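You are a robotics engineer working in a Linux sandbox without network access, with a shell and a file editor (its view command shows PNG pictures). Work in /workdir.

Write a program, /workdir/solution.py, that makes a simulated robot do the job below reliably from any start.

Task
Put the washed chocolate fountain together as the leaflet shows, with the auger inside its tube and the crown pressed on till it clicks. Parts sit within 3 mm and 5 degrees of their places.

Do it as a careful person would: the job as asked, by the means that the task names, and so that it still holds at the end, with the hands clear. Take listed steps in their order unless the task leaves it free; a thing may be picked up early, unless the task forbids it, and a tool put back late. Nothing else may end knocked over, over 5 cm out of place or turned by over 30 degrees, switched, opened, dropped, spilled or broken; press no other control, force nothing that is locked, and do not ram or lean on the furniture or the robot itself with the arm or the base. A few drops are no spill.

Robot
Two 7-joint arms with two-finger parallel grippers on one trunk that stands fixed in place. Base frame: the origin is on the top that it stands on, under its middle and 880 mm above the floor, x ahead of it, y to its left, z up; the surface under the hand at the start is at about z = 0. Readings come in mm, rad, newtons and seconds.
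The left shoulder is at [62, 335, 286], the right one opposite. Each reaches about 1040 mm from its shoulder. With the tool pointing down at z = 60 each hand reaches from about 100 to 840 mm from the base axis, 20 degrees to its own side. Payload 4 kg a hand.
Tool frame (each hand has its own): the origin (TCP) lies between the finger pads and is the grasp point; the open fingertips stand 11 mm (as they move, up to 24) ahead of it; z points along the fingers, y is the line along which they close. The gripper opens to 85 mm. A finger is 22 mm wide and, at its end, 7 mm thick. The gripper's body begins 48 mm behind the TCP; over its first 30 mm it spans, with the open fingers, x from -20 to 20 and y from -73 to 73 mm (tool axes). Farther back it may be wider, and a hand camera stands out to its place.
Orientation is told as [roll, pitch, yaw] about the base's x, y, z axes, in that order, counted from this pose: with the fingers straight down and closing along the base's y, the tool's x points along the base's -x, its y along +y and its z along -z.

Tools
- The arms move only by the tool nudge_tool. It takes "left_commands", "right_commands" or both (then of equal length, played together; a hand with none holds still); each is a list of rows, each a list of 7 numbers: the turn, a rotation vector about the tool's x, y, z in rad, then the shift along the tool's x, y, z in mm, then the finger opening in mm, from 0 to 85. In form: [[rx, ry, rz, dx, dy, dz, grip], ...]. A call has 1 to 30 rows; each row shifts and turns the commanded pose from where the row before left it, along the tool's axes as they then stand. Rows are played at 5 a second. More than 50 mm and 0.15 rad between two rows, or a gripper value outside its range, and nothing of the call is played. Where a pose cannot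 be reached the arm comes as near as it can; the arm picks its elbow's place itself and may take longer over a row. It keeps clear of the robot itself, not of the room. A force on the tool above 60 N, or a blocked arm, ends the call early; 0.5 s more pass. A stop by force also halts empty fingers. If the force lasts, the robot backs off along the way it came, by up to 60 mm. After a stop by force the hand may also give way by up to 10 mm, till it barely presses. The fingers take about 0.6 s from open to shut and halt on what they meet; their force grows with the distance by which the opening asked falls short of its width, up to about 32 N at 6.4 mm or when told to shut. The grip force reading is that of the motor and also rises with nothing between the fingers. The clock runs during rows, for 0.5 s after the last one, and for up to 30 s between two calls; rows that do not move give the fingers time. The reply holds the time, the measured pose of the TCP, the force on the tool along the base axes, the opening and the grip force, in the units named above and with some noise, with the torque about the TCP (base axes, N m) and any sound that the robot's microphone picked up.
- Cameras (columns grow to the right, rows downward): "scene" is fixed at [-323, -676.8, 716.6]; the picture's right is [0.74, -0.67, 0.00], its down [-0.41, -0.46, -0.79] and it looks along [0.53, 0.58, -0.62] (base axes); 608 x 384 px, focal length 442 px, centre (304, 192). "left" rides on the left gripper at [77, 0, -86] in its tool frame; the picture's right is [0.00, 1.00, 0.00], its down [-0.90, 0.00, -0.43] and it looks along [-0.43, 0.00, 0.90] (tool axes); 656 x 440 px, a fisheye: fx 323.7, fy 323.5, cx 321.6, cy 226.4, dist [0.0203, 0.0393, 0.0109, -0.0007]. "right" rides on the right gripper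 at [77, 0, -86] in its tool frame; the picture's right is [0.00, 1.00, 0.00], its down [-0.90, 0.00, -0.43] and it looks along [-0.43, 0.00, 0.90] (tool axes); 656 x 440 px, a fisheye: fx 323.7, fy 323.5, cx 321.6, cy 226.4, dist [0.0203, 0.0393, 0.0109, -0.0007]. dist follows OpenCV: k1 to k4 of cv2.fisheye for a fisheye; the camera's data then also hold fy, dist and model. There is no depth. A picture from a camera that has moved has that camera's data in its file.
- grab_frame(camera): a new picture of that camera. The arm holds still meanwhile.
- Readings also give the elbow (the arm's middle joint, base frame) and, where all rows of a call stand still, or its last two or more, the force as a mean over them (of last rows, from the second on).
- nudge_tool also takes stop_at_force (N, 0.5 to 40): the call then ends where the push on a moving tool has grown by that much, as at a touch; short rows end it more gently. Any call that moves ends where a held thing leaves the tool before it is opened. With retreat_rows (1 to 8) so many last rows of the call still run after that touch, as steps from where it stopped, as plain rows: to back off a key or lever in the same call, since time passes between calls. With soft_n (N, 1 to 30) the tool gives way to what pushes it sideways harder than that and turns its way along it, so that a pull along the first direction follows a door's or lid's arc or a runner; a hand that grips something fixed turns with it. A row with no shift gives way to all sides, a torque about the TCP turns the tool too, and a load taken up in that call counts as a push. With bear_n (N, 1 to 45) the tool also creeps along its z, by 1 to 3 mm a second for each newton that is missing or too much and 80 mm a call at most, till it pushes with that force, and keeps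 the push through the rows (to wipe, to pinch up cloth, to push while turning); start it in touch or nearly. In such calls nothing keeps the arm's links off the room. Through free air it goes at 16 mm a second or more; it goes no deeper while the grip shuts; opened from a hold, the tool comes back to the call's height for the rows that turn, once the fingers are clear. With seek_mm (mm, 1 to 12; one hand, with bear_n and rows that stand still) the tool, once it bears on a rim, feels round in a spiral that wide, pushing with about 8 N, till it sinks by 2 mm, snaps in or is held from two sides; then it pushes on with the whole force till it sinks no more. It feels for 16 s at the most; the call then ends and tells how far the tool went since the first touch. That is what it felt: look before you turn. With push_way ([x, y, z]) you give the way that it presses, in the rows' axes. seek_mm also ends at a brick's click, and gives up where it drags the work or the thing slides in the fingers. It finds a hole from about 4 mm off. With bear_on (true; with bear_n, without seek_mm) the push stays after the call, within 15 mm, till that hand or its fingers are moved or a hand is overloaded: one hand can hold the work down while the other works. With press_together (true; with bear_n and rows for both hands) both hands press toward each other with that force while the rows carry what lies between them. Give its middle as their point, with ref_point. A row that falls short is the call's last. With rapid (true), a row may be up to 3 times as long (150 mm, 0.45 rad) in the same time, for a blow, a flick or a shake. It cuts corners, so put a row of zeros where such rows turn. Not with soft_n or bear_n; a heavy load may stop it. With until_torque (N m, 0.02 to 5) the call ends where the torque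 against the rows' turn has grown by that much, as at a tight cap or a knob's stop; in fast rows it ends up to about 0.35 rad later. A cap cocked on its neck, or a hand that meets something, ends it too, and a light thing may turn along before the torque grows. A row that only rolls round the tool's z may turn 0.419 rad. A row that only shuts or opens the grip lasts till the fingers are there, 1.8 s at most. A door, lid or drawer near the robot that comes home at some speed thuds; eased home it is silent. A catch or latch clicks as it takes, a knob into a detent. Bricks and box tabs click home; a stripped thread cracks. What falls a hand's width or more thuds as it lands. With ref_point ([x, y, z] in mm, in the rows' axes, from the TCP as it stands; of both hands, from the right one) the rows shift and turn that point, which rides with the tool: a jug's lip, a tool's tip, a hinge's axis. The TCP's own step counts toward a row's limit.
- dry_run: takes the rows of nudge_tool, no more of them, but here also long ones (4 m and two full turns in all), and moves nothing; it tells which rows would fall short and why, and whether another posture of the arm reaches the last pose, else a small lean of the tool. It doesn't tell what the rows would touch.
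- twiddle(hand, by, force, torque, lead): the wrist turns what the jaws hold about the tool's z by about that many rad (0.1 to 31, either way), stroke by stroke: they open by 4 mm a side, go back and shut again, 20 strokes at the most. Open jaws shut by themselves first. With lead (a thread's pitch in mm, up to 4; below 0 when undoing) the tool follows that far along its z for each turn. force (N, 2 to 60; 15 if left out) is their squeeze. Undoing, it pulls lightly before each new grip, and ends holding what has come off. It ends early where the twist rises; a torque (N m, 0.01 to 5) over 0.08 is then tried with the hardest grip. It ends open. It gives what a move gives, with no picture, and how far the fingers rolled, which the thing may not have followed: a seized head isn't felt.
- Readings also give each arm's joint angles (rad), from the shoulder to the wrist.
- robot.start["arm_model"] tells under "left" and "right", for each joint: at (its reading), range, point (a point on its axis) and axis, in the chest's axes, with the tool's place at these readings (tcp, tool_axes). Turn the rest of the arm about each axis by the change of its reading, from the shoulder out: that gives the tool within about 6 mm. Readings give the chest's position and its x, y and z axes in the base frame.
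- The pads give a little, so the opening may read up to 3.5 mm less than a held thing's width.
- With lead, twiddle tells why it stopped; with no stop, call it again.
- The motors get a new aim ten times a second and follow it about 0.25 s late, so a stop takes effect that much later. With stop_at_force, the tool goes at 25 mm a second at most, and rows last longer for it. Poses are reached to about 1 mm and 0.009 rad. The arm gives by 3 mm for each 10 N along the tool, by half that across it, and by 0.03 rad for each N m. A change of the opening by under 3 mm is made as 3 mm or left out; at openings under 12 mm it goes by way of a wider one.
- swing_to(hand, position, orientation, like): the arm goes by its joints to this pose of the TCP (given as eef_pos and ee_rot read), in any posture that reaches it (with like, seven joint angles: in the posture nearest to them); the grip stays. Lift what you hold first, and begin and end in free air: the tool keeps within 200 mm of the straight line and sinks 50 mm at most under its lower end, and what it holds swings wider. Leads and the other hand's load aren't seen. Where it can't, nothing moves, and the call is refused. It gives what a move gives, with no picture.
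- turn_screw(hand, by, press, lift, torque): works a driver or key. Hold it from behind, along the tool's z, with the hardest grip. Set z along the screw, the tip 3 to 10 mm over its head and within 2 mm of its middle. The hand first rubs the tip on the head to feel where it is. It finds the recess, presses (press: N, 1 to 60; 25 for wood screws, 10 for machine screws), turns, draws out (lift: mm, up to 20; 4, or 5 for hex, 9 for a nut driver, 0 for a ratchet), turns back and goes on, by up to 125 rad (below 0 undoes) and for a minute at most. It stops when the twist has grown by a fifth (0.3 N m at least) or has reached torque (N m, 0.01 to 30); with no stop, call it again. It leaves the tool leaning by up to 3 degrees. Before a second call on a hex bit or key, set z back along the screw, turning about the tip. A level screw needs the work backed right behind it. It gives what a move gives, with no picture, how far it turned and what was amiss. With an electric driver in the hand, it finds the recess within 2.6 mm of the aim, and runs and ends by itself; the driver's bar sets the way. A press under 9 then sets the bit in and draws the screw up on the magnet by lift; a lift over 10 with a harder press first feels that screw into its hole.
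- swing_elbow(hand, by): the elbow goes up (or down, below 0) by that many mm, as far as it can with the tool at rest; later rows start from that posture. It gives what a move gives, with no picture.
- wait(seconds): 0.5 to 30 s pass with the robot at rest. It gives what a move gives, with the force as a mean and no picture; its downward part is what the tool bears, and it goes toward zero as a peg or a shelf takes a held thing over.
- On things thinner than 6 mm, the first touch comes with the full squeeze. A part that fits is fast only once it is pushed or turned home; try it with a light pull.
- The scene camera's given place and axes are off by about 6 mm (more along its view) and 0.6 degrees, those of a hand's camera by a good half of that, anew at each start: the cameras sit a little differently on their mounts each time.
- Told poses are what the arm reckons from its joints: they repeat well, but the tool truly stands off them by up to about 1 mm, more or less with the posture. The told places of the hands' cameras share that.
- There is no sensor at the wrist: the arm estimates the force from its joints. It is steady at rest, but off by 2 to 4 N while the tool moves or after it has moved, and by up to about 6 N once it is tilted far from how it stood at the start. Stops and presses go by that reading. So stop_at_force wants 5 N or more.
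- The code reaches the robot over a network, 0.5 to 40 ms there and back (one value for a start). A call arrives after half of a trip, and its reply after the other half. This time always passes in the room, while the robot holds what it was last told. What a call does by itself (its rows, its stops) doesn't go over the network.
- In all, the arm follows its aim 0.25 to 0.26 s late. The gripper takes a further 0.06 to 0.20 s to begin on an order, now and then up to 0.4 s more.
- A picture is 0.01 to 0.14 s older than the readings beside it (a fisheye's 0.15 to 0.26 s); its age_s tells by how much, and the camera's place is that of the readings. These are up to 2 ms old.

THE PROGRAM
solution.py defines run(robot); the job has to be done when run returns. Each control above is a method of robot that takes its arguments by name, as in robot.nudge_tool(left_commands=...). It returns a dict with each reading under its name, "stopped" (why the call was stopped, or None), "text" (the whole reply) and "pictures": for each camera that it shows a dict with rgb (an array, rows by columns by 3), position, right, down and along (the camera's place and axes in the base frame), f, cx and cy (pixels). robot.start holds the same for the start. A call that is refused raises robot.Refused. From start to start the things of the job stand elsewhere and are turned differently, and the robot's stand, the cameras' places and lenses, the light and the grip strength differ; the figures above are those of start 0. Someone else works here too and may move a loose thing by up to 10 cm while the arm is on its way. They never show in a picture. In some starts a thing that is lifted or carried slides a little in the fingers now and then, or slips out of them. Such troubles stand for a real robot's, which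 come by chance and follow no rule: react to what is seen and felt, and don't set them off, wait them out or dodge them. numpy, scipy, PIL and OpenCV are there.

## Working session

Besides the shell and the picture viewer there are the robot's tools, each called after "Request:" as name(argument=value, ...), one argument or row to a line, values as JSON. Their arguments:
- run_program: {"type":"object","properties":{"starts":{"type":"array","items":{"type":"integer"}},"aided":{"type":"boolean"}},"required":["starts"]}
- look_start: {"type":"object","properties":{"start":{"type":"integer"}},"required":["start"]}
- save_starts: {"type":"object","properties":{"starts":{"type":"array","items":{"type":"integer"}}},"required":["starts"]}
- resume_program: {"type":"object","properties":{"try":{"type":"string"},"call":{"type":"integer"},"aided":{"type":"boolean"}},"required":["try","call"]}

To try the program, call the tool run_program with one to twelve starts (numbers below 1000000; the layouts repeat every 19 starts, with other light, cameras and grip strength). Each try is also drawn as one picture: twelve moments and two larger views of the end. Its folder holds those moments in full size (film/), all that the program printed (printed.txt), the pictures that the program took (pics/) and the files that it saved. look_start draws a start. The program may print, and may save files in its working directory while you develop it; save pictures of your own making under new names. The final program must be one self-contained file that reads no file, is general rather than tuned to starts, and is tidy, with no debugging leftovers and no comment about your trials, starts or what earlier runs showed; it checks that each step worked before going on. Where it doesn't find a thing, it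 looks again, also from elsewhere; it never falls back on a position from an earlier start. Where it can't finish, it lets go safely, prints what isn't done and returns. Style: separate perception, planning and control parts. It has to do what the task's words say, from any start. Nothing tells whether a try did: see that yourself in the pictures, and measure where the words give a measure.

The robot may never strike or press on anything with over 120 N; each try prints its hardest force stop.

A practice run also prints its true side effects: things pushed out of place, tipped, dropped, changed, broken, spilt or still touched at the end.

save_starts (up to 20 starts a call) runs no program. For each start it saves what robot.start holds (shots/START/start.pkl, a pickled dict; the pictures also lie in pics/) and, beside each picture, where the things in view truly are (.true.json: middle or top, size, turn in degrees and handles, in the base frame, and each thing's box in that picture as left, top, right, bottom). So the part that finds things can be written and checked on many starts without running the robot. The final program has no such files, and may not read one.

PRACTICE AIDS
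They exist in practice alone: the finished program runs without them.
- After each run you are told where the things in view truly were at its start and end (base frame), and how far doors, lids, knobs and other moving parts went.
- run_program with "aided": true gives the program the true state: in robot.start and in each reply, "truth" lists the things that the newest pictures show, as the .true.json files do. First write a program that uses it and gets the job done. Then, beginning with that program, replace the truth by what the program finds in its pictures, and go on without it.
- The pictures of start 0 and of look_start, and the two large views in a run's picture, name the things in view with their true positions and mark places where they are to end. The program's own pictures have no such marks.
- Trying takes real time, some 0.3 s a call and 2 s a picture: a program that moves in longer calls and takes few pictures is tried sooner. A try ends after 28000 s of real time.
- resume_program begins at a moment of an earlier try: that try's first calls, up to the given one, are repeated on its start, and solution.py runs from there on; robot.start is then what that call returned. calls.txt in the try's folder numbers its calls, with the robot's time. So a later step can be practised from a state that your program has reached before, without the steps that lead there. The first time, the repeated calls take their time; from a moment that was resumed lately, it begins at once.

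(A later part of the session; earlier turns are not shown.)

```bash
cd /workdir; cat src/00_head.py src/10_shapes.py src/11_kit.py src/20_camera.py
```

```text
"""Put a chocolate fountain together with two arms.

The leaflet's order: bowl on the motor base, auger on the drive pin, tube over the auger, then
spacer collar, large, middle and small tier over the tube, and the crown pressed on its top.

Every part is a body of revolution.  Its pose is found by fitting its outline to the edges in the
hand cameras' pictures.  All lengths are in mm, angles in rad, places in the robot's base frame.
"""
import itertools
import time
from collections import Counter
from contextlib import suppress
from dataclasses import dataclass, field, replace
from functools import partial

import cv2
import numpy as np
from scipy.sparse.csgraph import dijkstra
from scipy.spatial.transform import Rotation

# ======================================================================================
# Geometry
# ======================================================================================

UP = np.array([0.0, 0.0, 1.0])
TOOL_DOWN = np.diag([-1.0, 1.0, -1.0])      # the tool's axes at roll = pitch = yaw = 0


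def norm(v):
    return np.sqrt(np.sum(np.square(v), axis=-1))


def unit(v):
    return v / np.maximum(norm(v), 1e-9)[..., None]


def angle_between(a, b):
    return np.arccos(np.clip(np.sum(a * b, axis=-1), -1.0, 1.0))


def turn(vector):
    """Rotation matrices for rotation vectors of any batch shape."""
    vector = np.asarray(vector, float)
    return Rotation.from_rotvec(vector.reshape(-1, 3)).as_matrix().reshape(vector.shape + (3,))


def turn_vector(matrix):
    """Rotation vectors for rotation matrices of any batch shape."""
    return Rotation.from_matrix(matrix.reshape(-1, 3, 3)).as_rotvec().reshape(matrix.shape[:-1])


def transposed(matrix):
    return np.swapaxes(matrix, -1, -2)


def apply(matrix, vector):
    return (matrix @ vector[..., None])[..., 0]


def basis(axis):
    """A frame (columns) whose z is the given axis."""
    x, y, z = map(float, axis)
    sign = 1.0 if z >= 0 else -1.0
    a = -1 / (sign + z)
    return np.array([[1 + sign * x * x * a, x * y * a, x],
                     [sign * x * y * a, sign + y * y * a, y],
                     [-sign * x, -y, z]])


def shortest_turn(a, b):
    """The least rotation that takes direction a to direction b."""
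    return turn(unit(np.cross(a, b)) * angle_between(a, b)[..., None])


def heading(azimuth):
    azimuth = np.asarray(azimuth, float)
    return np.stack([np.cos(azimuth), np.sin(azimuth), np.zeros_like(azimuth)], axis=-1)


def tool_axes(toward, up, lean):
    """Tool frame that points against `up`, leant by `lean` to `toward`, the camera's side."""
    c, s = np.cos(lean)[..., None], np.sin(lean)[..., None]
    x, z = toward * c + up * s, toward * s - up * c
    return np.stack([x, np.cross(z, x), z], axis=-1)


def fingertip(opening):
    """How far the fingertips stand ahead of the TCP; the fingers swing on 57 mm links."""
    return np.sqrt(57.15 ** 2 - (np.asarray(opening) / 2 - 5.3) ** 2) - 33.0


# ======================================================================================
# The parts
# ======================================================================================

BLANK, UNSEEN, ROUND, SHARP = -1, 0, 1, 2    # how a corner of a section shows; BLANK: nor does the side after it


class Shape:
    """A body of revolution, given by its section: (radius, height, look), counter-clockwise."""

    CELL, BORDER = 0.25, 12.0

    def __init__(self, name, section, **traits):
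        self.name, self.sketches = name, {}
        self.ends_alike, self.blind_leans, self.slides, self.slack = False, (), (0, 4, 8, 12), 3.0
        self.side_on = None
        self.__dict__.update(traits)
        table = np.array(section, float)
        self.corners, self.looks = table[:, :2], table[:, 2].astype(int)
        self.sides = np.roll(self.corners, -1, axis=0) - self.corners
        self.normals = unit(self.sides[:, ::-1] * [1, -1])
        self.radius, self.height = self.corners.max(axis=0)
        self.long = self.height > 2 * self.radius
        size = np.ceil([(self.height + 2 * self.BORDER) / self.CELL,
                        (self.radius + self.BORDER) / self.CELL]).astype(int)
        solid = np.zeros(size, np.uint8)
        outline = np.round((self.corners + [0, self.BORDER]) / self.CELL).astype(np.int32)
        cv2.fillPoly(solid, [outline], 1)
        self.field = self.CELL * (cv2.distanceTransform(1 - solid, cv2.DIST_L2, 5)
                                  - cv2.distanceTransform(solid, cv2.DIST_L2, 5))

    def distance(self, r, z):
        """Signed distance from the body, at radius r and height z of its own frame."""
        inner_r = np.minimum(r, self.radius + self.BORDER - 1)
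        inner_z = np.clip(z, 1 - self.BORDER, self.height + self.BORDER - 1)
        near = self.field[((inner_z + self.BORDER) / self.CELL + 0.5).astype(int),
                          (inner_r / self.CELL + 0.5).astype(int)]
        beyond = np.hypot(np.maximum(r - self.radius, 0), np.maximum(np.maximum(-z, z - self.height), 0))
        return np.where((r == inner_r) & (z == inner_z), near,
                        np.maximum(beyond, np.hypot(near, np.hypot(r - inner_r, z - inner_z))))

    def hides(self, points, eye):
        """Whether the body lies between each point and the eye (all in its own frame)."""
        way = unit(eye - points)
        travelled = np.full(len(points), 0.8)
        hidden = np.zeros(len(points), bool)
        for _ in range(36):
            p = points + way * travelled[:, None]
            gap = self.distance(np.hypot(p[:, 0], p[:, 1]), p[:, 2])
            hidden |= gap < -0.55
            travelled += np.maximum(gap, 0.7 + 0.03 * travelled)
        return hidden

    def edges(self, eye, spacing):
        """Points and tangents of the edges that the eye sees, and the corner that each is of."""
        eye_r, eye_azimuth = np.hypot(eye[0], eye[1]), np.arctan2(eye[1], eye[0])
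        if self.side_on and abs(eye[2] - self.height / 2) < self.side_on.steepest * eye_r:
            return self.side_on.edges(eye, spacing)
        points, tangents, labels = [], [], []
        for i in np.flatnonzero(self.looks > UNSEEN):
            r, z = self.corners[i]
            azimuth = np.linspace(0, 2 * np.pi, int(np.clip(6.3 * r / spacing, 12, 110)), endpoint=False)
            out = eye_r * np.cos(azimuth - eye_azimuth) - r
            before, after = (n[0] * out + n[1] * (eye[2] - z) > 0 for n in self.normals[[i - 1, i]])
            azimuth = azimuth[before | after if self.looks[i] == SHARP else before != after]
            points.append(r * heading(azimuth) + z * UP)
            tangents.append(heading(azimuth + np.pi / 2))
            labels.append(np.full(len(azimuth), i))
        for i in np.flatnonzero((self.normals[:, 0] > 0.5) & (norm(self.sides) > 5) & (self.looks != BLANK)):
            (r, z), (n_r, n_z) = self.corners[i], self.normals[i]
            cosine = (r - n_z * (eye[2] - z) / n_r) / max(eye_r, 1e-6)
            if abs(cosine) >= 1:
                continue
            seen_length = norm(self.sides[i]) * eye_r / norm(eye - z * UP)
            count = max(1, int(seen_length / spacing))
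            line = self.corners[i] + ((np.arange(count) + 0.5) / count)[:, None] * self.sides[i]
            for out in heading(eye_azimuth + np.arccos(cosine) * np.array([1, -1])):
                points.append(line[:, :1] * out + line[:, 1:] * UP)
                tangents.append(np.tile(unit(self.sides[i, 0] * out + self.sides[i, 1] * UP), (count, 1)))
                labels.append(np.full(count, len(self.corners) + i))
        points, tangents, labels = map(np.concatenate, (points, tangents, labels))
        seen = ~self.hides(points, eye)
        return points[seen], tangents[seen], labels[seen]

    def sketch(self, eye):
        """Some 40 edge points and tangents for about this eye, kept for use in a search."""
        offset = eye - self.height / 2 * UP
        key = round(float(angle_between(unit(offset), UP)) / 0.1), round(4 * np.log(norm(offset)))
        if key not in self.sketches:
            like = np.exp(key[1] / 4) * np.array([np.sin(0.1 * key[0]), 0, np.cos(0.1 * key[0])])
            points, tangents, _ = self.edges(like + self.height / 2 * UP, 2.0)
            self.sketches[key] = np.array([points, tangents])[:, np.linspace(0, len(points) - 1, 44).astype(int)]
        c, s = unit(eye[:2] + 1e-6)
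        return self.sketches[key] @ np.array([[c, s, 0], [-s, c, 0], [0, 0, 1]])


@dataclass
class Body:
    """A part at a pose: the middle of its foot and its axis."""
    shape: Shape
    foot: np.ndarray
    axis: np.ndarray = field(default_factory=UP.copy)
    score: float = 0.0

    def at(self, height):
        return self.foot + self.axis * height

    @property
    def middle(self):
        return self.at(self.shape.height / 2)

    @property
    def top(self):
        return self.at(self.shape.height)

    @property
    def tilt(self):
        return float(angle_between(self.axis, UP))

    def local(self, points):
        return (points - self.foot) @ basis(self.axis)

    def distance(self, points):
        offset = points - self.foot
        z = offset @ self.axis
        return self.shape.distance(np.sqrt(np.maximum(np.sum(offset * offset, axis=-1) - z * z, 0)), z)

    def moved(self, rotation, shift):
        return replace(self, foot=rotation @ self.foot + shift, axis=rotation @ self.axis)

    def shifted(self, shift):
        return replace(self, foot=self.foot + shift)

    def flipped(self):
        return replace(self, foot=self.top, axis=-self.axis)

    def in_tool(self, tcp, tool):
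        return self.moved(tool.T, -tcp @ tool)



def tier(name, seat, dome):
    """A tier: a dome, given from its rim inward, under the hub that it is gripped by."""
    hub = [(21.2, 18.5, SHARP), (21, 29.8, SHARP), (17.3, 29.5, SHARP)]
    return Shape(name, [(17.3, 0, UNSEEN), *dome, *hub], seat=seat, guide=TUBE, entry=201, width=42,
                 depths=(9.5,), lean=0.6)


# What shows of the long parts from the side, up to a line of sight of this steepness.
AUGER_ENDS = Shape("auger's ends", [(0, 0, UNSEEN), (11.7, 0, SHARP), (11.7, 22, SHARP), (4.3, 22, BLANK),
                                    (4.3, 123, UNSEEN), (7.1, 123, SHARP), (7.1, 135, SHARP), (0, 135, UNSEEN)],
                   steepest=1.1)
TUBE_OUTSIDE = Shape("tube's outside", [(0, 0, UNSEEN), (16.3, 0, SHARP), (16.3, 142, SHARP), (0, 142, UNSEEN)],
                     steepest=0.55)
AUGER_PITCH = 15.0

# seat: height of the part's foot in the fountain.  guide: the part whose axis it is lined up with.
# entry: height at which it meets the fountain.  width, depths: across what, and how far down from
# its top, the fingers take it.  lean: the best angle between the hand and its axis; blind_leans:
# those at which the camera cannot see how it is held.  slides: how far down in the fingers a picture
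# is searched for it.  slack: how far above its seat it may seem to stop and yet be home.
BASE = Shape("motor base", [(0, 0, UNSEEN), (70, 0, UNSEEN), (70, 1.5, ROUND), (64.2, 49, ROUND), (62.4, 52, ROUND),
                            (58.8, 55, ROUND), (8.8, 55, SHARP), (8.8, 59.3, SHARP), (3.9, 60, UNSEEN),
                            (3.9, 79, SHARP), (0, 80, UNSEEN)], seat=0)
BOWL = Shape("bowl", [(9, 0, UNSEEN), (52, 0, UNSEEN), (78.5, 18, UNSEEN), (83.8, 31, UNSEEN), (82, 32.3, SHARP),
                      (76.3, 20.2, SHARP), (51.2, 4, SHARP), (21.1, 4, SHARP), (21.1, 23.4, SHARP),
                      (17.3, 23.4, SHARP), (17.3, 4, UNSEEN), (9, 4, SHARP)],
             seat=55, guide=BASE, entry=80, width=42, depths=(25,), lean=0.2)
AUGER = Shape("auger", [(0, 0, UNSEEN), (11.7, 0, SHARP), (11.7, 20, UNSEEN), (11.9, 22, UNSEEN), (11.9, 114, ROUND),
                        (7.1, 117, UNSEEN), (7.1, 135, SHARP), (0, 135, UNSEEN)],
              seat=60, guide=BOWL, entry=80, width=23, depths=(38, 64), lean=0.1, blind_leans=(0.4, 0.6),
              slides=(0,), slack=9.0, side_on=AUGER_ENDS)
TUBE = Shape("tube", [(13.2, 0, SHARP), (16.3, 0, SHARP), (16.3, 142, SHARP), (13.2, 142, SHARP)],
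             seat=59, guide=BOWL, entry=195, width=32, depths=(36, 64), lean=0.3, ends_alike=True,
             side_on=TUBE_OUTSIDE)
COLLAR = Shape("spacer collar", [(17.2, 0.5, SHARP), (21.2, 0, SHARP), (21, 19.6, SHARP), (17.5, 19.6, SHARP)],
               seat=79, guide=TUBE, entry=201, width=42, depths=(11,), lean=0.95, ends_alike=True)
LARGE = tier("large tier", 99, [(60, 0, UNSEEN), (60, 1, SHARP), (55.6, 8.8, SHARP), (40, 17, ROUND)])
MIDDLE = tier("middle tier", 129, [(48, 0, UNSEEN), (47.9, 1, SHARP), (45, 8.5, SHARP), (35.7, 16, ROUND)])
SMALL = tier("small tier", 159, [(35.6, 0, UNSEEN), (35.5, 1, SHARP), (34.3, 8, ROUND), (29.4, 16, SHARP)])
CROWN = Shape("crown", [(17, 0, UNSEEN), (21.1, 0, SHARP), (20.5, 12, UNSEEN), (25, 20, UNSEEN), (25, 22.4, SHARP),
                        (23, 22.7, SHARP), (13, 13.2, SHARP), (13, 10, UNSEEN), (17, 10, UNSEEN)],
              seat=191, guide=TUBE, entry=201, width=50, depths=(16,), lean=0.2, slack=5.0)
BEAKER = Shape("beaker", [(0, 0, UNSEEN), (39, 0, SHARP), (45, 110, SHARP), (43, 110, UNSEEN), (37, 3, UNSEEN),
                          (0, 3, UNSEEN)])
LYING = Shape("lying part", [(0, 0, UNSEEN), (73, 0, UNSEEN), (73, 33, UNSEEN), (0, 33, UNSEEN)], width=32)
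SNAG = Shape("something", [(0, 0, UNSEEN), (5, 0, UNSEEN), (5, 10, UNSEEN), (0, 10, UNSEEN)])
ORDER = (BOWL, AUGER, TUBE, COLLAR, LARGE, MIDDLE, SMALL, CROWN)

# ======================================================================================
# Perception: pictures and the fitting of outlines
# ======================================================================================

class Mount:
    """How a hand's camera truly sits, against its told place: shift and turn in its own axes."""

    SPREAD = np.array([3.0, 3.0, 6.0, 0.006, 0.006, 0.006])

    def __init__(self):
        self.error = np.zeros(6)


class Shot:
    """One picture of a hand's camera, with the pose and opening of that hand."""

    def __init__(self, picture, mount, tcp, axes, opening):
        self.picture, self.mount, self.tcp, self.axes = picture, mount, tcp, axes
        self.told_axes = np.column_stack([picture[k] for k in ("right", "down", "along")])
        self.told_eye = np.asarray(picture["position"], float)
        self.rgb = cv2.GaussianBlur(np.asarray(picture["rgb"], np.float32), (0, 0), 0.7)
        self.grad_u = cv2.Scharr(self.rgb, -1, 1, 0, scale=1 / 32)
        self.grad_v = cv2.Scharr(self.rgb, -1, 0, 1, scale=1 / 32)
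        grain = np.percentile(np.sqrt(np.mean(self.grad_u ** 2 + self.grad_v ** 2, axis=2)), 30)
        self.faint = 1.1 * grain + 0.012 * cv2.GaussianBlur(self.rgb.mean(axis=2), (0, 0), 2.0)
        self.free = self._free_of_fingers(opening)
        self.carried = []                            # what the hand held, and so hid
        self.ground = np.median(self.rgb[self.free], axis=0) + 1     # the counter's colour, near enough

    @property
    def frame(self):
        return self.told_axes @ cv2.Rodrigues(self.mount.error[3:])[0]

    @property
    def eye(self):
        return self.told_eye + self.told_axes @ self.mount.error[:3]

    def project(self, points):
        """Pixels of points in the base frame, through the fisheye lens."""
        p = (points - self.eye.astype(points.dtype)) @ self.frame.astype(points.dtype)
        r = np.maximum(np.hypot(p[..., 0], p[..., 1]), 1e-6)
        theta = np.arctan2(r, p[..., 2])
        square = np.minimum(theta * theta, 2.5)
        k1, k2, k3, k4 = map(float, self.picture["dist"])
        scale = theta * (1 + square * (k1 + square * (k2 + square * (k3 + square * k4)))) / r
        return np.stack([self.picture["cx"] + self.picture["f"] * p[..., 0] * scale,
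                         self.picture["cy"] + self.picture["fy"] * p[..., 1] * scale], axis=-1)

    def _free_of_fingers(self, opening):
        free = np.zeros(self.rgb.shape[:2], np.uint8)
        free[3:-3, 3:-3] = 1
        half, tip = opening / 2, fingertip(opening)
        blocks = [((-12, 12), (half - 1, half + 9), (tip - 40, tip + 1)),
                  ((-11, 11), (half, half + 15), (tip - 40, tip - 12)),
                  ((-19, 19), (half - 3, half + 30), (tip - 62, tip - 38)),
                  ((-19, 19), (half + 10, half / 2 + 56), (-70, tip - 52)),
                  ((-20, 20), (0, 73), (-75, -51))]
        for (xs, ys, zs), sign in itertools.product(blocks, (1, -1)):
            corners = np.array(list(itertools.product(xs, np.linspace(*ys, 4) * sign, zs)), float)
            pixels = self.project(self.tcp + corners @ self.axes.T)
            cv2.fillConvexPoly(free, cv2.convexHull(np.round(pixels).astype(np.int32)), 0)
        return cv2.erode(free, np.ones((5, 5), np.uint8)).astype(bool)

    def index(self, pixels):
        rows, columns = self.free.shape
        return (np.clip(pixels[..., 1] + 0.5, 0, rows - 1).astype(np.int32),
                np.clip(pixels[..., 0] + 0.5, 0, columns - 1).astype(np.int32))

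    def shows(self, points):
        return self.free[self.index(self.project(points))]

    def edges_across(self, pixels, normals, reach):
        """Offsets along each normal, and the strength (0 to 1) of the edge that peaks at each."""
        steps = np.arange(-reach - 0.5, reach + 0.6, 0.5)
        where = (pixels[:, None] + steps[:, None] * normals[:, None]).astype(np.float32)
        g_u, g_v, faint = (cv2.remap(image, where, None, cv2.INTER_CUBIC)
                           for image in (self.grad_u, self.grad_v, self.faint))
        n_u, n_v = normals[:, 0, None, None], normals[:, 1, None, None]
        across = np.sqrt(np.mean((g_u * n_u + g_v * n_v) ** 2, axis=2))
        along = np.sqrt(np.mean((g_v * n_u - g_u * n_v) ** 2, axis=2))
        left, mid, right = across[:, :-2], across[:, 1:-1], across[:, 2:]
        peak = (mid >= left) & (mid > right)
        offset = steps[1:-1] + 0.25 * (right - left) / np.maximum(2 * mid - left - right, 1e-6) * peak
        contrast = (mid / np.maximum(faint[:, 1:-1], 0.1)) ** 2
        aligned = 1 / (1 + (along[:, 1:-1] / (0.4 * mid + 1e-6)) ** 4)
        return offset, peak * aligned * contrast / (contrast + 3.0)


class Sighting:
    """The edge points of one body that one picture should show."""

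    def __init__(self, body, shot, others=()):
        self.shot = shot
        range_ = norm(body.middle - shot.eye)
        self.points, self.tangents, self.labels = body.shape.edges(body.local(shot.eye), range_ / 110)
        world = body.foot + self.points @ basis(body.axis).T
        seen = shot.shows(world)
        for other in [*others, *shot.carried]:
            if seen.any() and norm(np.cross(other.middle - shot.eye, unit(body.middle - shot.eye))) < 190:
                seen &= ~other.shape.hides(other.local(world), other.local(shot.eye))
        self.points, self.tangents, self.labels = self.points[seen], self.tangents[seen], self.labels[seen]
        self.share = float(seen.mean()) if len(seen) else 0.0

    def match(self, body, shift, blur):
        """For each point: its place, how its pixel crosses the edge as it moves, miss, weight."""
        frame = basis(body.axis)
        world = body.foot + self.points @ frame.T - shift
        pixels = self.shot.project(world)
        slope = np.stack([self.shot.project(world + 0.1 * e) - pixels for e in np.eye(3)], axis=-1) / 0.1
        along = unit(apply(slope, self.tangents @ frame.T))
        normals = along[:, ::-1] * [1, -1]
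        offset, strength = self.shot.edges_across(pixels, normals, np.ceil(2.5 * blur))
        pull = strength * np.exp(-0.5 * (offset / blur) ** 2)
        total = pull.sum(axis=1)
        miss = (pull * offset).sum(axis=1) / np.maximum(total, 1e-6)
        return world, apply(transposed(slope), normals), miss, pull.max(axis=1)


def near(body, sideways, upward, tilt):
    """A prior that holds a body near its present pose, with these standard deviations."""
    spread = np.array([sideways, sideways, upward])
    return lambda b: np.r_[(b.middle - body.middle) / spread, (b.axis - body.axis) / tilt]


def nudged(body, step):
    """The body shifted by step[:3] and turned about its middle by step[3:]."""
    axis = unit(body.axis + basis(body.axis)[:, :2] @ step[3:5])
    return replace(body, foot=body.middle + step[:3] - axis * body.shape.height / 2, axis=axis)


FINE = (1.6, 1.3, 1.0, 1.0, 0.8, 0.8)
COARSE = (4.0, 3.5, 3.0, 2.5, 2.0) + FINE


def fit(bodies, priors, shots, blurs=COARSE, others=(), calibrate=False):
    """Fit the bodies' outlines to the edges in the shots; with calibrate, the cameras' mounts too.

    Each shot but the last may stand off its told place a little, as the arm's readings do.
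    Returns the bodies, each with the share of its edges that were found as its score.
    """
    bodies = list(bodies)
    mounts = list({id(s.mount): s.mount for s in shots}.values()) if calibrate else []
    first_shot = 5 * len(bodies)
    first_mount = first_shot + 3 * len(shots)
    size = first_mount + 6 * len(mounts)
    shifts = np.zeros((len(shots), 3))
    play = np.repeat([0.5] * (len(shots) - 1) + [0.5 if calibrate else 0.01], 3)
    for round_, blur in enumerate(blurs):
        if round_ % 4 == 0:
            sightings = [(i, j, Sighting(body, shot, [*others, *bodies[:i], *bodies[i + 1:]]))
                         for i, body in enumerate(bodies) for j, shot in enumerate(shots)
                         if angle_between(unit(body.middle - shot.eye), shot.frame[:, 2]) < 1.2]
            sightings = [entry for entry in sightings if len(entry[2].points) >= 8]
        normal, gradient = np.zeros((size, size)), np.zeros(size)
        found, expected = np.zeros(len(bodies)), np.zeros(len(bodies))

        def add(columns, jacobian, miss, weight):
            weighted = jacobian.T * weight
            normal[np.ix_(columns, columns)] += weighted @ jacobian
            gradient[columns] += weighted @ miss

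        for i, j, sighting in sightings:
            body, shot = bodies[i], shots[j]
            world, slope, miss, weight = sighting.match(body, shifts[j], blur)
            lever = np.cross(world - body.middle, slope)
            blocks = [slope, lever @ np.cross(body.axis, basis(body.axis)[:, :2].T).T, -slope]
            columns = [*range(5 * i, 5 * i + 5), *range(first_shot + 3 * j, first_shot + 3 * j + 3)]
            if calibrate:
                blocks += [-slope @ shot.frame, -np.cross(world - shot.eye, slope) @ shot.frame]
                k = first_mount + 6 * mounts.index(shot.mount)
                columns += range(k, k + 6)
            add(columns, np.hstack(blocks), miss, weight * min(1, 40 / len(weight)) / (1.0 + blur ** 2))
            found[i] += weight.sum()
            expected[i] += len(weight)
        for i, (body, prior) in enumerate(zip(bodies, priors)):
            value = prior(body)
            jacobian = np.column_stack([prior(nudged(body, 1e-4 * e)) - value for e in np.eye(5)]) / 1e-4
            add(list(range(5 * i, 5 * i + 5)), jacobian, -value, 1.0)
        add(list(range(first_shot, first_mount)), np.eye(len(play)), -shifts.ravel(), play ** -2)
        for k, mount in enumerate(mounts):
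            add(list(range(first_mount + 6 * k, first_mount + 6 * k + 6)), np.eye(6), -mount.error,
                Mount.SPREAD ** -2)
        step = np.linalg.solve(normal + 1e-6 * np.eye(size), gradient)
        bodies = [replace(nudged(body, step[5 * i:5 * i + 5]), score=found[i] / (expected[i] + 12))
                  for i, body in enumerate(bodies)]
        shifts += step[first_shot:first_mount].reshape(-1, 3)
        for k, mount in enumerate(mounts):
            mount.error = mount.error + step[first_mount + 6 * k:first_mount + 6 * k + 6]
    return bodies
```

```bash
cd /workdir; cat src/30_find.py
```

```text
# ======================================================================================
# Perception: finding the parts
# ======================================================================================

SUPPORTS = (0.0, 8.0)                            # the counter, and a board on it
HEAPS = (6.0, 62.0, 25.0, 82.0)                  # a fallen part may lie on other parts, or in the fountain
COUNTER = np.array([[100.0, -675.0], [505.0, 675.0]])
FLAT = np.pi / 2                                 # the tilt of a part that lies on its side
SURE, LIKELY = 0.5, 0.33                         # shares of a part's edges that have to be found


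class Overhead:
    """A shot redrawn as if its camera looked straight down, with its edges sorted by direction."""

    SCALE, DIRECTIONS = 0.62, 8                  # pixels to a mm on the counter

    def __init__(self, shot):
        self.eye = shot.eye
        self.half = int(1.35 * self.eye[2] * self.SCALE)
        span = np.arange(-self.half, self.half + 1) / self.SCALE
        x, y = np.meshgrid(self.eye[0] + span, self.eye[1] + span, indexing="ij")
        pixels = shot.project(np.stack([x, y, np.zeros_like(x)], axis=-1).astype(np.float32))
        smooth = cv2.GaussianBlur(shot.rgb, (0, 0), 0.3 * shot.picture["f"] / (self.eye[2] * self.SCALE))
        rgb, faint = (cv2.remap(image, pixels, None, cv2.INTER_LINEAR) for image in (smooth, shot.faint))
        self.free = shot.free[shot.index(pixels)]
        g_x, g_y = (cv2.Scharr(rgb, -1, *order, scale=1 / 32) for order in ((0, 1), (1, 0)))
        xx, xy, yy = ((a * b).mean(axis=2) for a, b in ((g_x, g_x), (g_x, g_y), (g_y, g_y)))
        layers = []
        for c, s, _ in heading(np.arange(self.DIRECTIONS) * np.pi / self.DIRECTIONS).tolist():
            across = c * c * xx + 2 * c * s * xy + s * s * yy
            step = np.rint([c, s]).astype(int)
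            ridge = (across >= np.roll(across, step, (0, 1))) & (across >= np.roll(across, -step, (0, 1)))
            aligned = 1 / (1 + ((xx + yy - across) / (0.16 * across + 1e-6)) ** 2)
            strength = ridge * self.free * aligned * across / (across + 3 * faint ** 2 + 0.03)
            wide = cv2.GaussianBlur(cv2.dilate(strength, np.ones((3, 3))), (0, 0), 0.8)
            layers.append((wide - cv2.blur(wide, (21, 21))) * self.free)
        self.edges = np.pad(np.array(layers, np.float32), ((0, 0), (1, 1), (1, 1)))

    def pixels(self, points):
        return (points[..., :2] - self.eye[:2]) * self.SCALE * self.eye[2] / (self.eye[2] - points[..., 2:])

    def shows(self, point):
        pixel = self.pixels(point)
        return bool(np.abs(pixel).max() < self.half and self.free[tuple((pixel + self.half).astype(int))])

    def evidence(self, body, offsets):
        """How well the outline lies on edges, on all four sides, shifted by each pair of the offsets."""
        points, tangents = body.shape.sketch(body.local(self.eye))
        frame = basis(body.axis)
        points = body.foot + points @ frame.T
        pixels, (foot, top) = self.pixels(points), self.pixels(np.array([body.foot, body.top]))
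        normals = (self.pixels(points + 0.1 * tangents @ frame.T) - pixels)[:, ::-1] * [1, -1]
        normals[np.sum(normals * (pixels - (foot + top) / 2), axis=1) < 0] *= -1
        angles = np.arctan2(normals[:, 1], normals[:, 0])
        sides = np.rint((angles - np.arctan2(*(top - foot)[::-1])) * 2 / np.pi) % 4 == np.arange(4)[:, None]
        layers = np.rint(angles / np.pi * self.DIRECTIONS).astype(np.int32) % self.DIRECTIONS
        zoom = self.SCALE * self.eye[2] / np.maximum(self.eye[2] - points[:, 2], 30)
        size = self.edges.shape[1]
        x, y = (np.clip(pixels[:, k, None] + zoom[:, None] * offsets + self.half + 1.5, 0, size - 1)
                .astype(np.int32) for k in (0, 1))
        met = self.edges.take(((layers[:, None] * size + x) * size)[:, :, None] + y[:, None, :])
        by_side = (sides / (sides.sum(axis=1, keepdims=True) + 1)).astype(np.float32) @ met.reshape(len(x), -1)
        return np.sqrt(np.maximum(by_side, 0)).mean(axis=0).reshape(met.shape[1:]) ** 2


def rested(shape, tilt, azimuth, support):
    """The shape with this tilt, its middle over the origin and its lowest point on the support."""
    axis = heading(azimuth) * np.sin(tilt) + UP * np.cos(tilt)
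    lowest = np.min(shape.corners[:, 1] * np.cos(tilt) - shape.corners[:, 0] * np.sin(tilt))
    return Body(shape, (support - lowest) * UP - axis * [1, 1, 0] * shape.height / 2, axis)


def attitudes(shape, fallen):
    """The ways in which a part may rest, in groups: upright; lying or tipped; after a fall, on other things."""
    def rings(tilts, support, count):
        return [rested(shape, tilt, 2 * np.pi * k / count, support) for tilt in tilts
                for k in range(1 if not tilt else count // 2 if shape.ends_alike and tilt == FLAT else count)]

    groups = [[rested(shape, 0.0, 0.0, support) for support in SUPPORTS]]
    if shape.long:
        groups += [rings([FLAT], 0.0, 64), rings([1.3], 4.0, 64)]
    else:
        groups += [rings([0.16, 0.33], 0.0, 8), *[rings([FLAT], 0.0, 24)] * (shape is COLLAR)]
    tilts = (FLAT, 1.35, 1.1, 0.8) if shape.long else (0, 0.2, 0.4, 0.6, 0.85, 1.15, FLAT)
    return groups + [rings(tilts, height, 48 if shape.long else 12) for height in HEAPS if fallen]


def guesses(poses, overheads, area, count):
    """Where in the area bodies in these attitudes match the pictures best."""
    cell, step = 81.0, 2.25
    offsets = np.arange(-cell / 2, cell / 2, step)
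    found = []
    for x, y in itertools.product(*(np.arange(low + cell / 2, high + cell / 2, cell) for low, high in area.T)):
        corners = np.array([x, y, 20.0]) + heading(np.arange(4) * np.pi / 2 + np.pi / 4) * cell / 2
        views = [view for view in overheads if any(map(view.shows, corners))]
        if not views:
            continue
        bodies = [pose.shifted([x, y, 0]) for pose in poses]
        scores = np.array([sum(view.evidence(body, offsets) for view in views) for body in bodies])
        best = scores.max(axis=0) / (len(views) + 1)
        for i, j in np.argwhere(best == cv2.dilate(best, np.ones((11, 11)))):
            body = bodies[scores[:, i, j].argmax()]
            found.append(replace(body, foot=body.foot + [offsets[i], offsets[j], 0], score=best[i, j]))
    chosen = []
    for body in sorted(found, key=lambda b: -b.score):
        if len(chosen) < count and all(norm(body.middle - other.middle) > 15 for other in chosen):
            chosen.append(body)
    return chosen


def levelled(body):
    """The body set exactly upright or flat on a support if it nearly is so; else None."""
    for tilt, support in itertools.product((0.0, FLAT), SUPPORTS):
        pose = rested(body.shape, tilt, np.arctan2(body.axis[1], body.axis[0]), support)
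        if abs(body.tilt - tilt) < 0.09 and abs(body.middle[2] - pose.middle[2]) <= 4:
            return pose.shifted(body.middle * [1, 1, 0])
    return None


def resting_prior(body):
    """A prior for a body that rests flat: free to shift and turn on its support, and no more."""
    if body.tilt < 0.01:
        return near(body, 10, 0.3, 0.003)
    return near(body, 10, 0.3, np.array([0.2, 0.2, 0.003]))


def borne(body, others, gap=3):
    """Whether the counter, a board or another part could hold a body at its pose."""
    height = body.middle[2] - rested(body.shape, body.tilt, 0.0, 0.0).middle[2]
    balanced = not body.shape.long or min(body.tilt, abs(body.tilt - FLAT)) < 0.12
    return height > -4 and (balanced and height < 12 or clearance(others, load_balls(body)) < gap)


def refine(body, shots, others=(), blurs=COARSE):
    """The pose of a loose part that the shots show, from a pose near it."""
    free, = fit([body], [near(body, 10, 4, 0.15)], shots, blurs, others)
    options = [replace(free, score=(free.score - 0.04) * (1 if borne(free, others) else 0.7))]
    for level in filter(None, (levelled(body), levelled(free))):
        options += fit([level], [resting_prior(level)], shots, blurs, others)
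    return max(options, key=lambda b: b.score)


def polished(body, shots, others):
    """The best pose near that of a lying part, whose shine and shadow make edges beside its own."""
    across = unit(np.cross(UP, body.axis))
    steps = [(a * across, b * across) for a, b in itertools.product((-5, 0, 5), repeat=2)]
    steps += [(a * body.axis, a * body.axis) for a in (-20, -10, 10, 20)]
    for _ in range(3):
        starts = [Body(body.shape, body.foot + a, unit(body.top + b - body.foot - a)) for a, b in steps]
        found = [fit([start], [near(start, 10, 0.3, np.array([0.2, 0.2, 0.003]))], shots, FINE[2:], others)[0]
                 for start in starts]
        best = appraised(max(found, key=lambda b: b.score), shots, others)
        if best.score < body.score + 0.01:
            break
        body = best
    return body


def ramp(value, poor, good):
    return np.clip((value - poor) / (good - poor), 0, 1)


def likeness(body, shots, others):
    """How much (0 to 1) a long part's surface looks as it should.

    Neither has much colour.  The tube shines evenly along its side; the auger is light and ribbed.
    """
    if not body.shape.long:
        return 1.0
    heights = np.arange(4, body.shape.height - 3, 1.5)
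    axis, grades = body.at(heights[:, None]), []
    for shot in shots:
        across = unit(np.cross(body.axis, shot.eye - body.middle)) * body.shape.radius
        where = shot.index(shot.project(axis[:, None] + np.linspace(-0.8, 0.8, 11)[:, None] * across))
        seen = shot.free[where].all(axis=1)
        for other in others:
            seen &= other.distance(axis + unit(shot.eye - axis) * np.arange(0, 150, 6)[:, None, None]).min(axis=0) > 2
        steepness = abs(unit(shot.eye - body.middle) @ body.axis)
        if seen.mean() < 0.7:
            continue
        strip = (shot.rgb[where][seen] + 8) / (shot.ground + 8)
        grey, side_on = strip.mean(axis=2), steepness < 0.6
        tint = np.percentile(norm(np.log(strip / grey[..., None])), 85)
        light = np.percentile(grey[:, 3:8].max(axis=1), 15)
        varying = (grey - np.median(grey, axis=0)) / grey.mean()
        ribs = 2 * np.abs(np.exp(2j * np.pi * heights[seen] / AUGER_PITCH) @ varying).mean() / len(grey)
        even = ramp(np.abs(varying).mean(), 0.22, 0.12)
        if body.shape is TUBE:
            grade = even * ramp(light, 0.55, 0.85) if side_on else 1.0
        else:
            grade = ramp(light, 0.7, 1.0) * (ramp(ribs, 0.015, 0.04) if side_on else even)
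        grades.append(grade * ramp(tint, 0.34, 0.22))
    return float(np.mean(grades)) if grades else 0.5


def appraised(body, shots, others):
    """The body, its score lowered if it does not look like the part."""
    return replace(body, score=body.score * (0.4 + 0.6 * likeness(body, shots, others)))


def clashes(body, other):
    """Whether two parts could not both be where they seem to be."""
    offset = body.middle - other.middle
    if max(body.tilt, other.tilt) < 0.7:
        if abs(offset[2]) > 12 and not body.shape.long and not other.shape.long:
            return other.distance(body.middle) < -3
        reach = body.shape.radius + 13 if other.shape is BOWL else max(body.shape.radius, other.shape.radius)
        return norm(offset[:2]) < reach
    axis = body.at(np.linspace(0, body.shape.height, 12)[:, None])
    if other.shape.long:
        return rod_distance(axis, other.foot, other.top).min() < other.shape.radius + 4
    return other.distance(axis).min() < 4


def find(shape, shots, overheads, others, area=COUNTER, hint=None, fallen=False):
    """Poses of a loose part that the shots speak for, best first."""
    found = [appraised(refine(hint, shots, others), shots, others)] if hint else []
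    for poses in attitudes(shape, fallen):
        if any(body.score > SURE for body in found):
            break
        rough = [body for body in guesses(poses, overheads, area, 14)
                 if borne(body, others, 12) and not any(clashes(body, other) for other in others)]
        rough.sort(key=lambda b: -appraised(b, shots, others).score)
        found += [appraised(refine(body, shots, others), shots, others) for body in rough[:3]]
    found.sort(key=lambda b: -b.score)
    found[:2] = [polished(b, shots, others) if shape.long and b.tilt > 1 and borne(b, others) else b
                 for b in found[:2]]
    kept = []
    for body in sorted(found, key=lambda b: -b.score):
        again = any(norm((body.middle - other.middle)[:2]) < 12 for other in kept)
        if not again and not any(clashes(body, other) for other in [*others, *kept]):
            kept.append(body)
    return kept


def around(point, reach):
    return np.array([point[:2] - reach, point[:2] + reach])


def find_beaker(shots, overheads, others):
    """The beaker, if it stands at the back of the counter, as a list of obstacles."""
    rough = guesses([Body(BEAKER, np.zeros(3))], overheads, COUNTER + [[250, 0], [0, 0]], 4)
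    found = [fit([body], [resting_prior(body)], shots)[0] for body in rough
             if not any(clashes(body, other) for other in others)]
    return [body for body in sorted(found, key=lambda b: -b.score)[:1] if body.score > 0.19]


def held_prior(body, tcp, tool):
    """A prior for a part between the pads: they centre and square it, but it may slide and swing."""
    grip = (tcp + 15 * tool[:, 2] - body.foot) @ body.axis

    def prior(b):
        shift, swing = (b.at(grip) - body.at(grip)) @ tool, (b.axis - body.axis) @ tool
        return np.r_[shift / [1.5, 1.0, 1.5], swing / [0.04, 0.01, 0.04]]
    return prior


def find_held(body, shot):
    """The pose of a part in the hand that took the shot: as it was, or slid down in the fingers."""
    starts = [body.shifted(-slide * UP) for slide in body.shape.slides]
    found = [fit([start], [held_prior(start, shot.tcp, shot.axes)], [shot])[0] for start in starts]
    return max(found, key=lambda b: b.score + 0.045 * (b is found[0]))


def find_on_site(shape, site, shots):
    """The pose of a part on the fountain's axis: on its seat, or caught somewhere above it."""
    starts = [Body(shape, site.at(height)) for height in np.arange(site.foot[2], site.entry + 3, 6)]
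    found = []
    for start in starts:
        found += fit([start], [near(start, 2, 2.5, 0.04)], shots, COARSE, site.stack)
        if found[0].score > SURE - 0.05 and site.holds(found[0]):
            break
    return max(found, key=lambda b: b.score + 0.08 * (b is found[0]))


def still_there(body, shot, others):
    """Whether this shot alone shows the body at its pose."""
    seen, = fit([body], [near(body, 1, 1, 0.02)], [shot], FINE, others)
    note('still', seen.score, 'of', body.score)  #dbg
    return seen.score > max(0.2, 0.55 * body.score)


def right_way_up(body, before):
    """A fallen tube looks alike from both ends, but its top points away from where it stood.

    `before` is the tube as it was last known, or something that marks that place.
    """
    away = before.axis if before.tilt > 1 else body.middle - before.foot
    wrong = body.shape is TUBE and body.tilt > 1 and body.axis[:2] @ away[:2] < 0
    return body.flipped() if wrong else body
```

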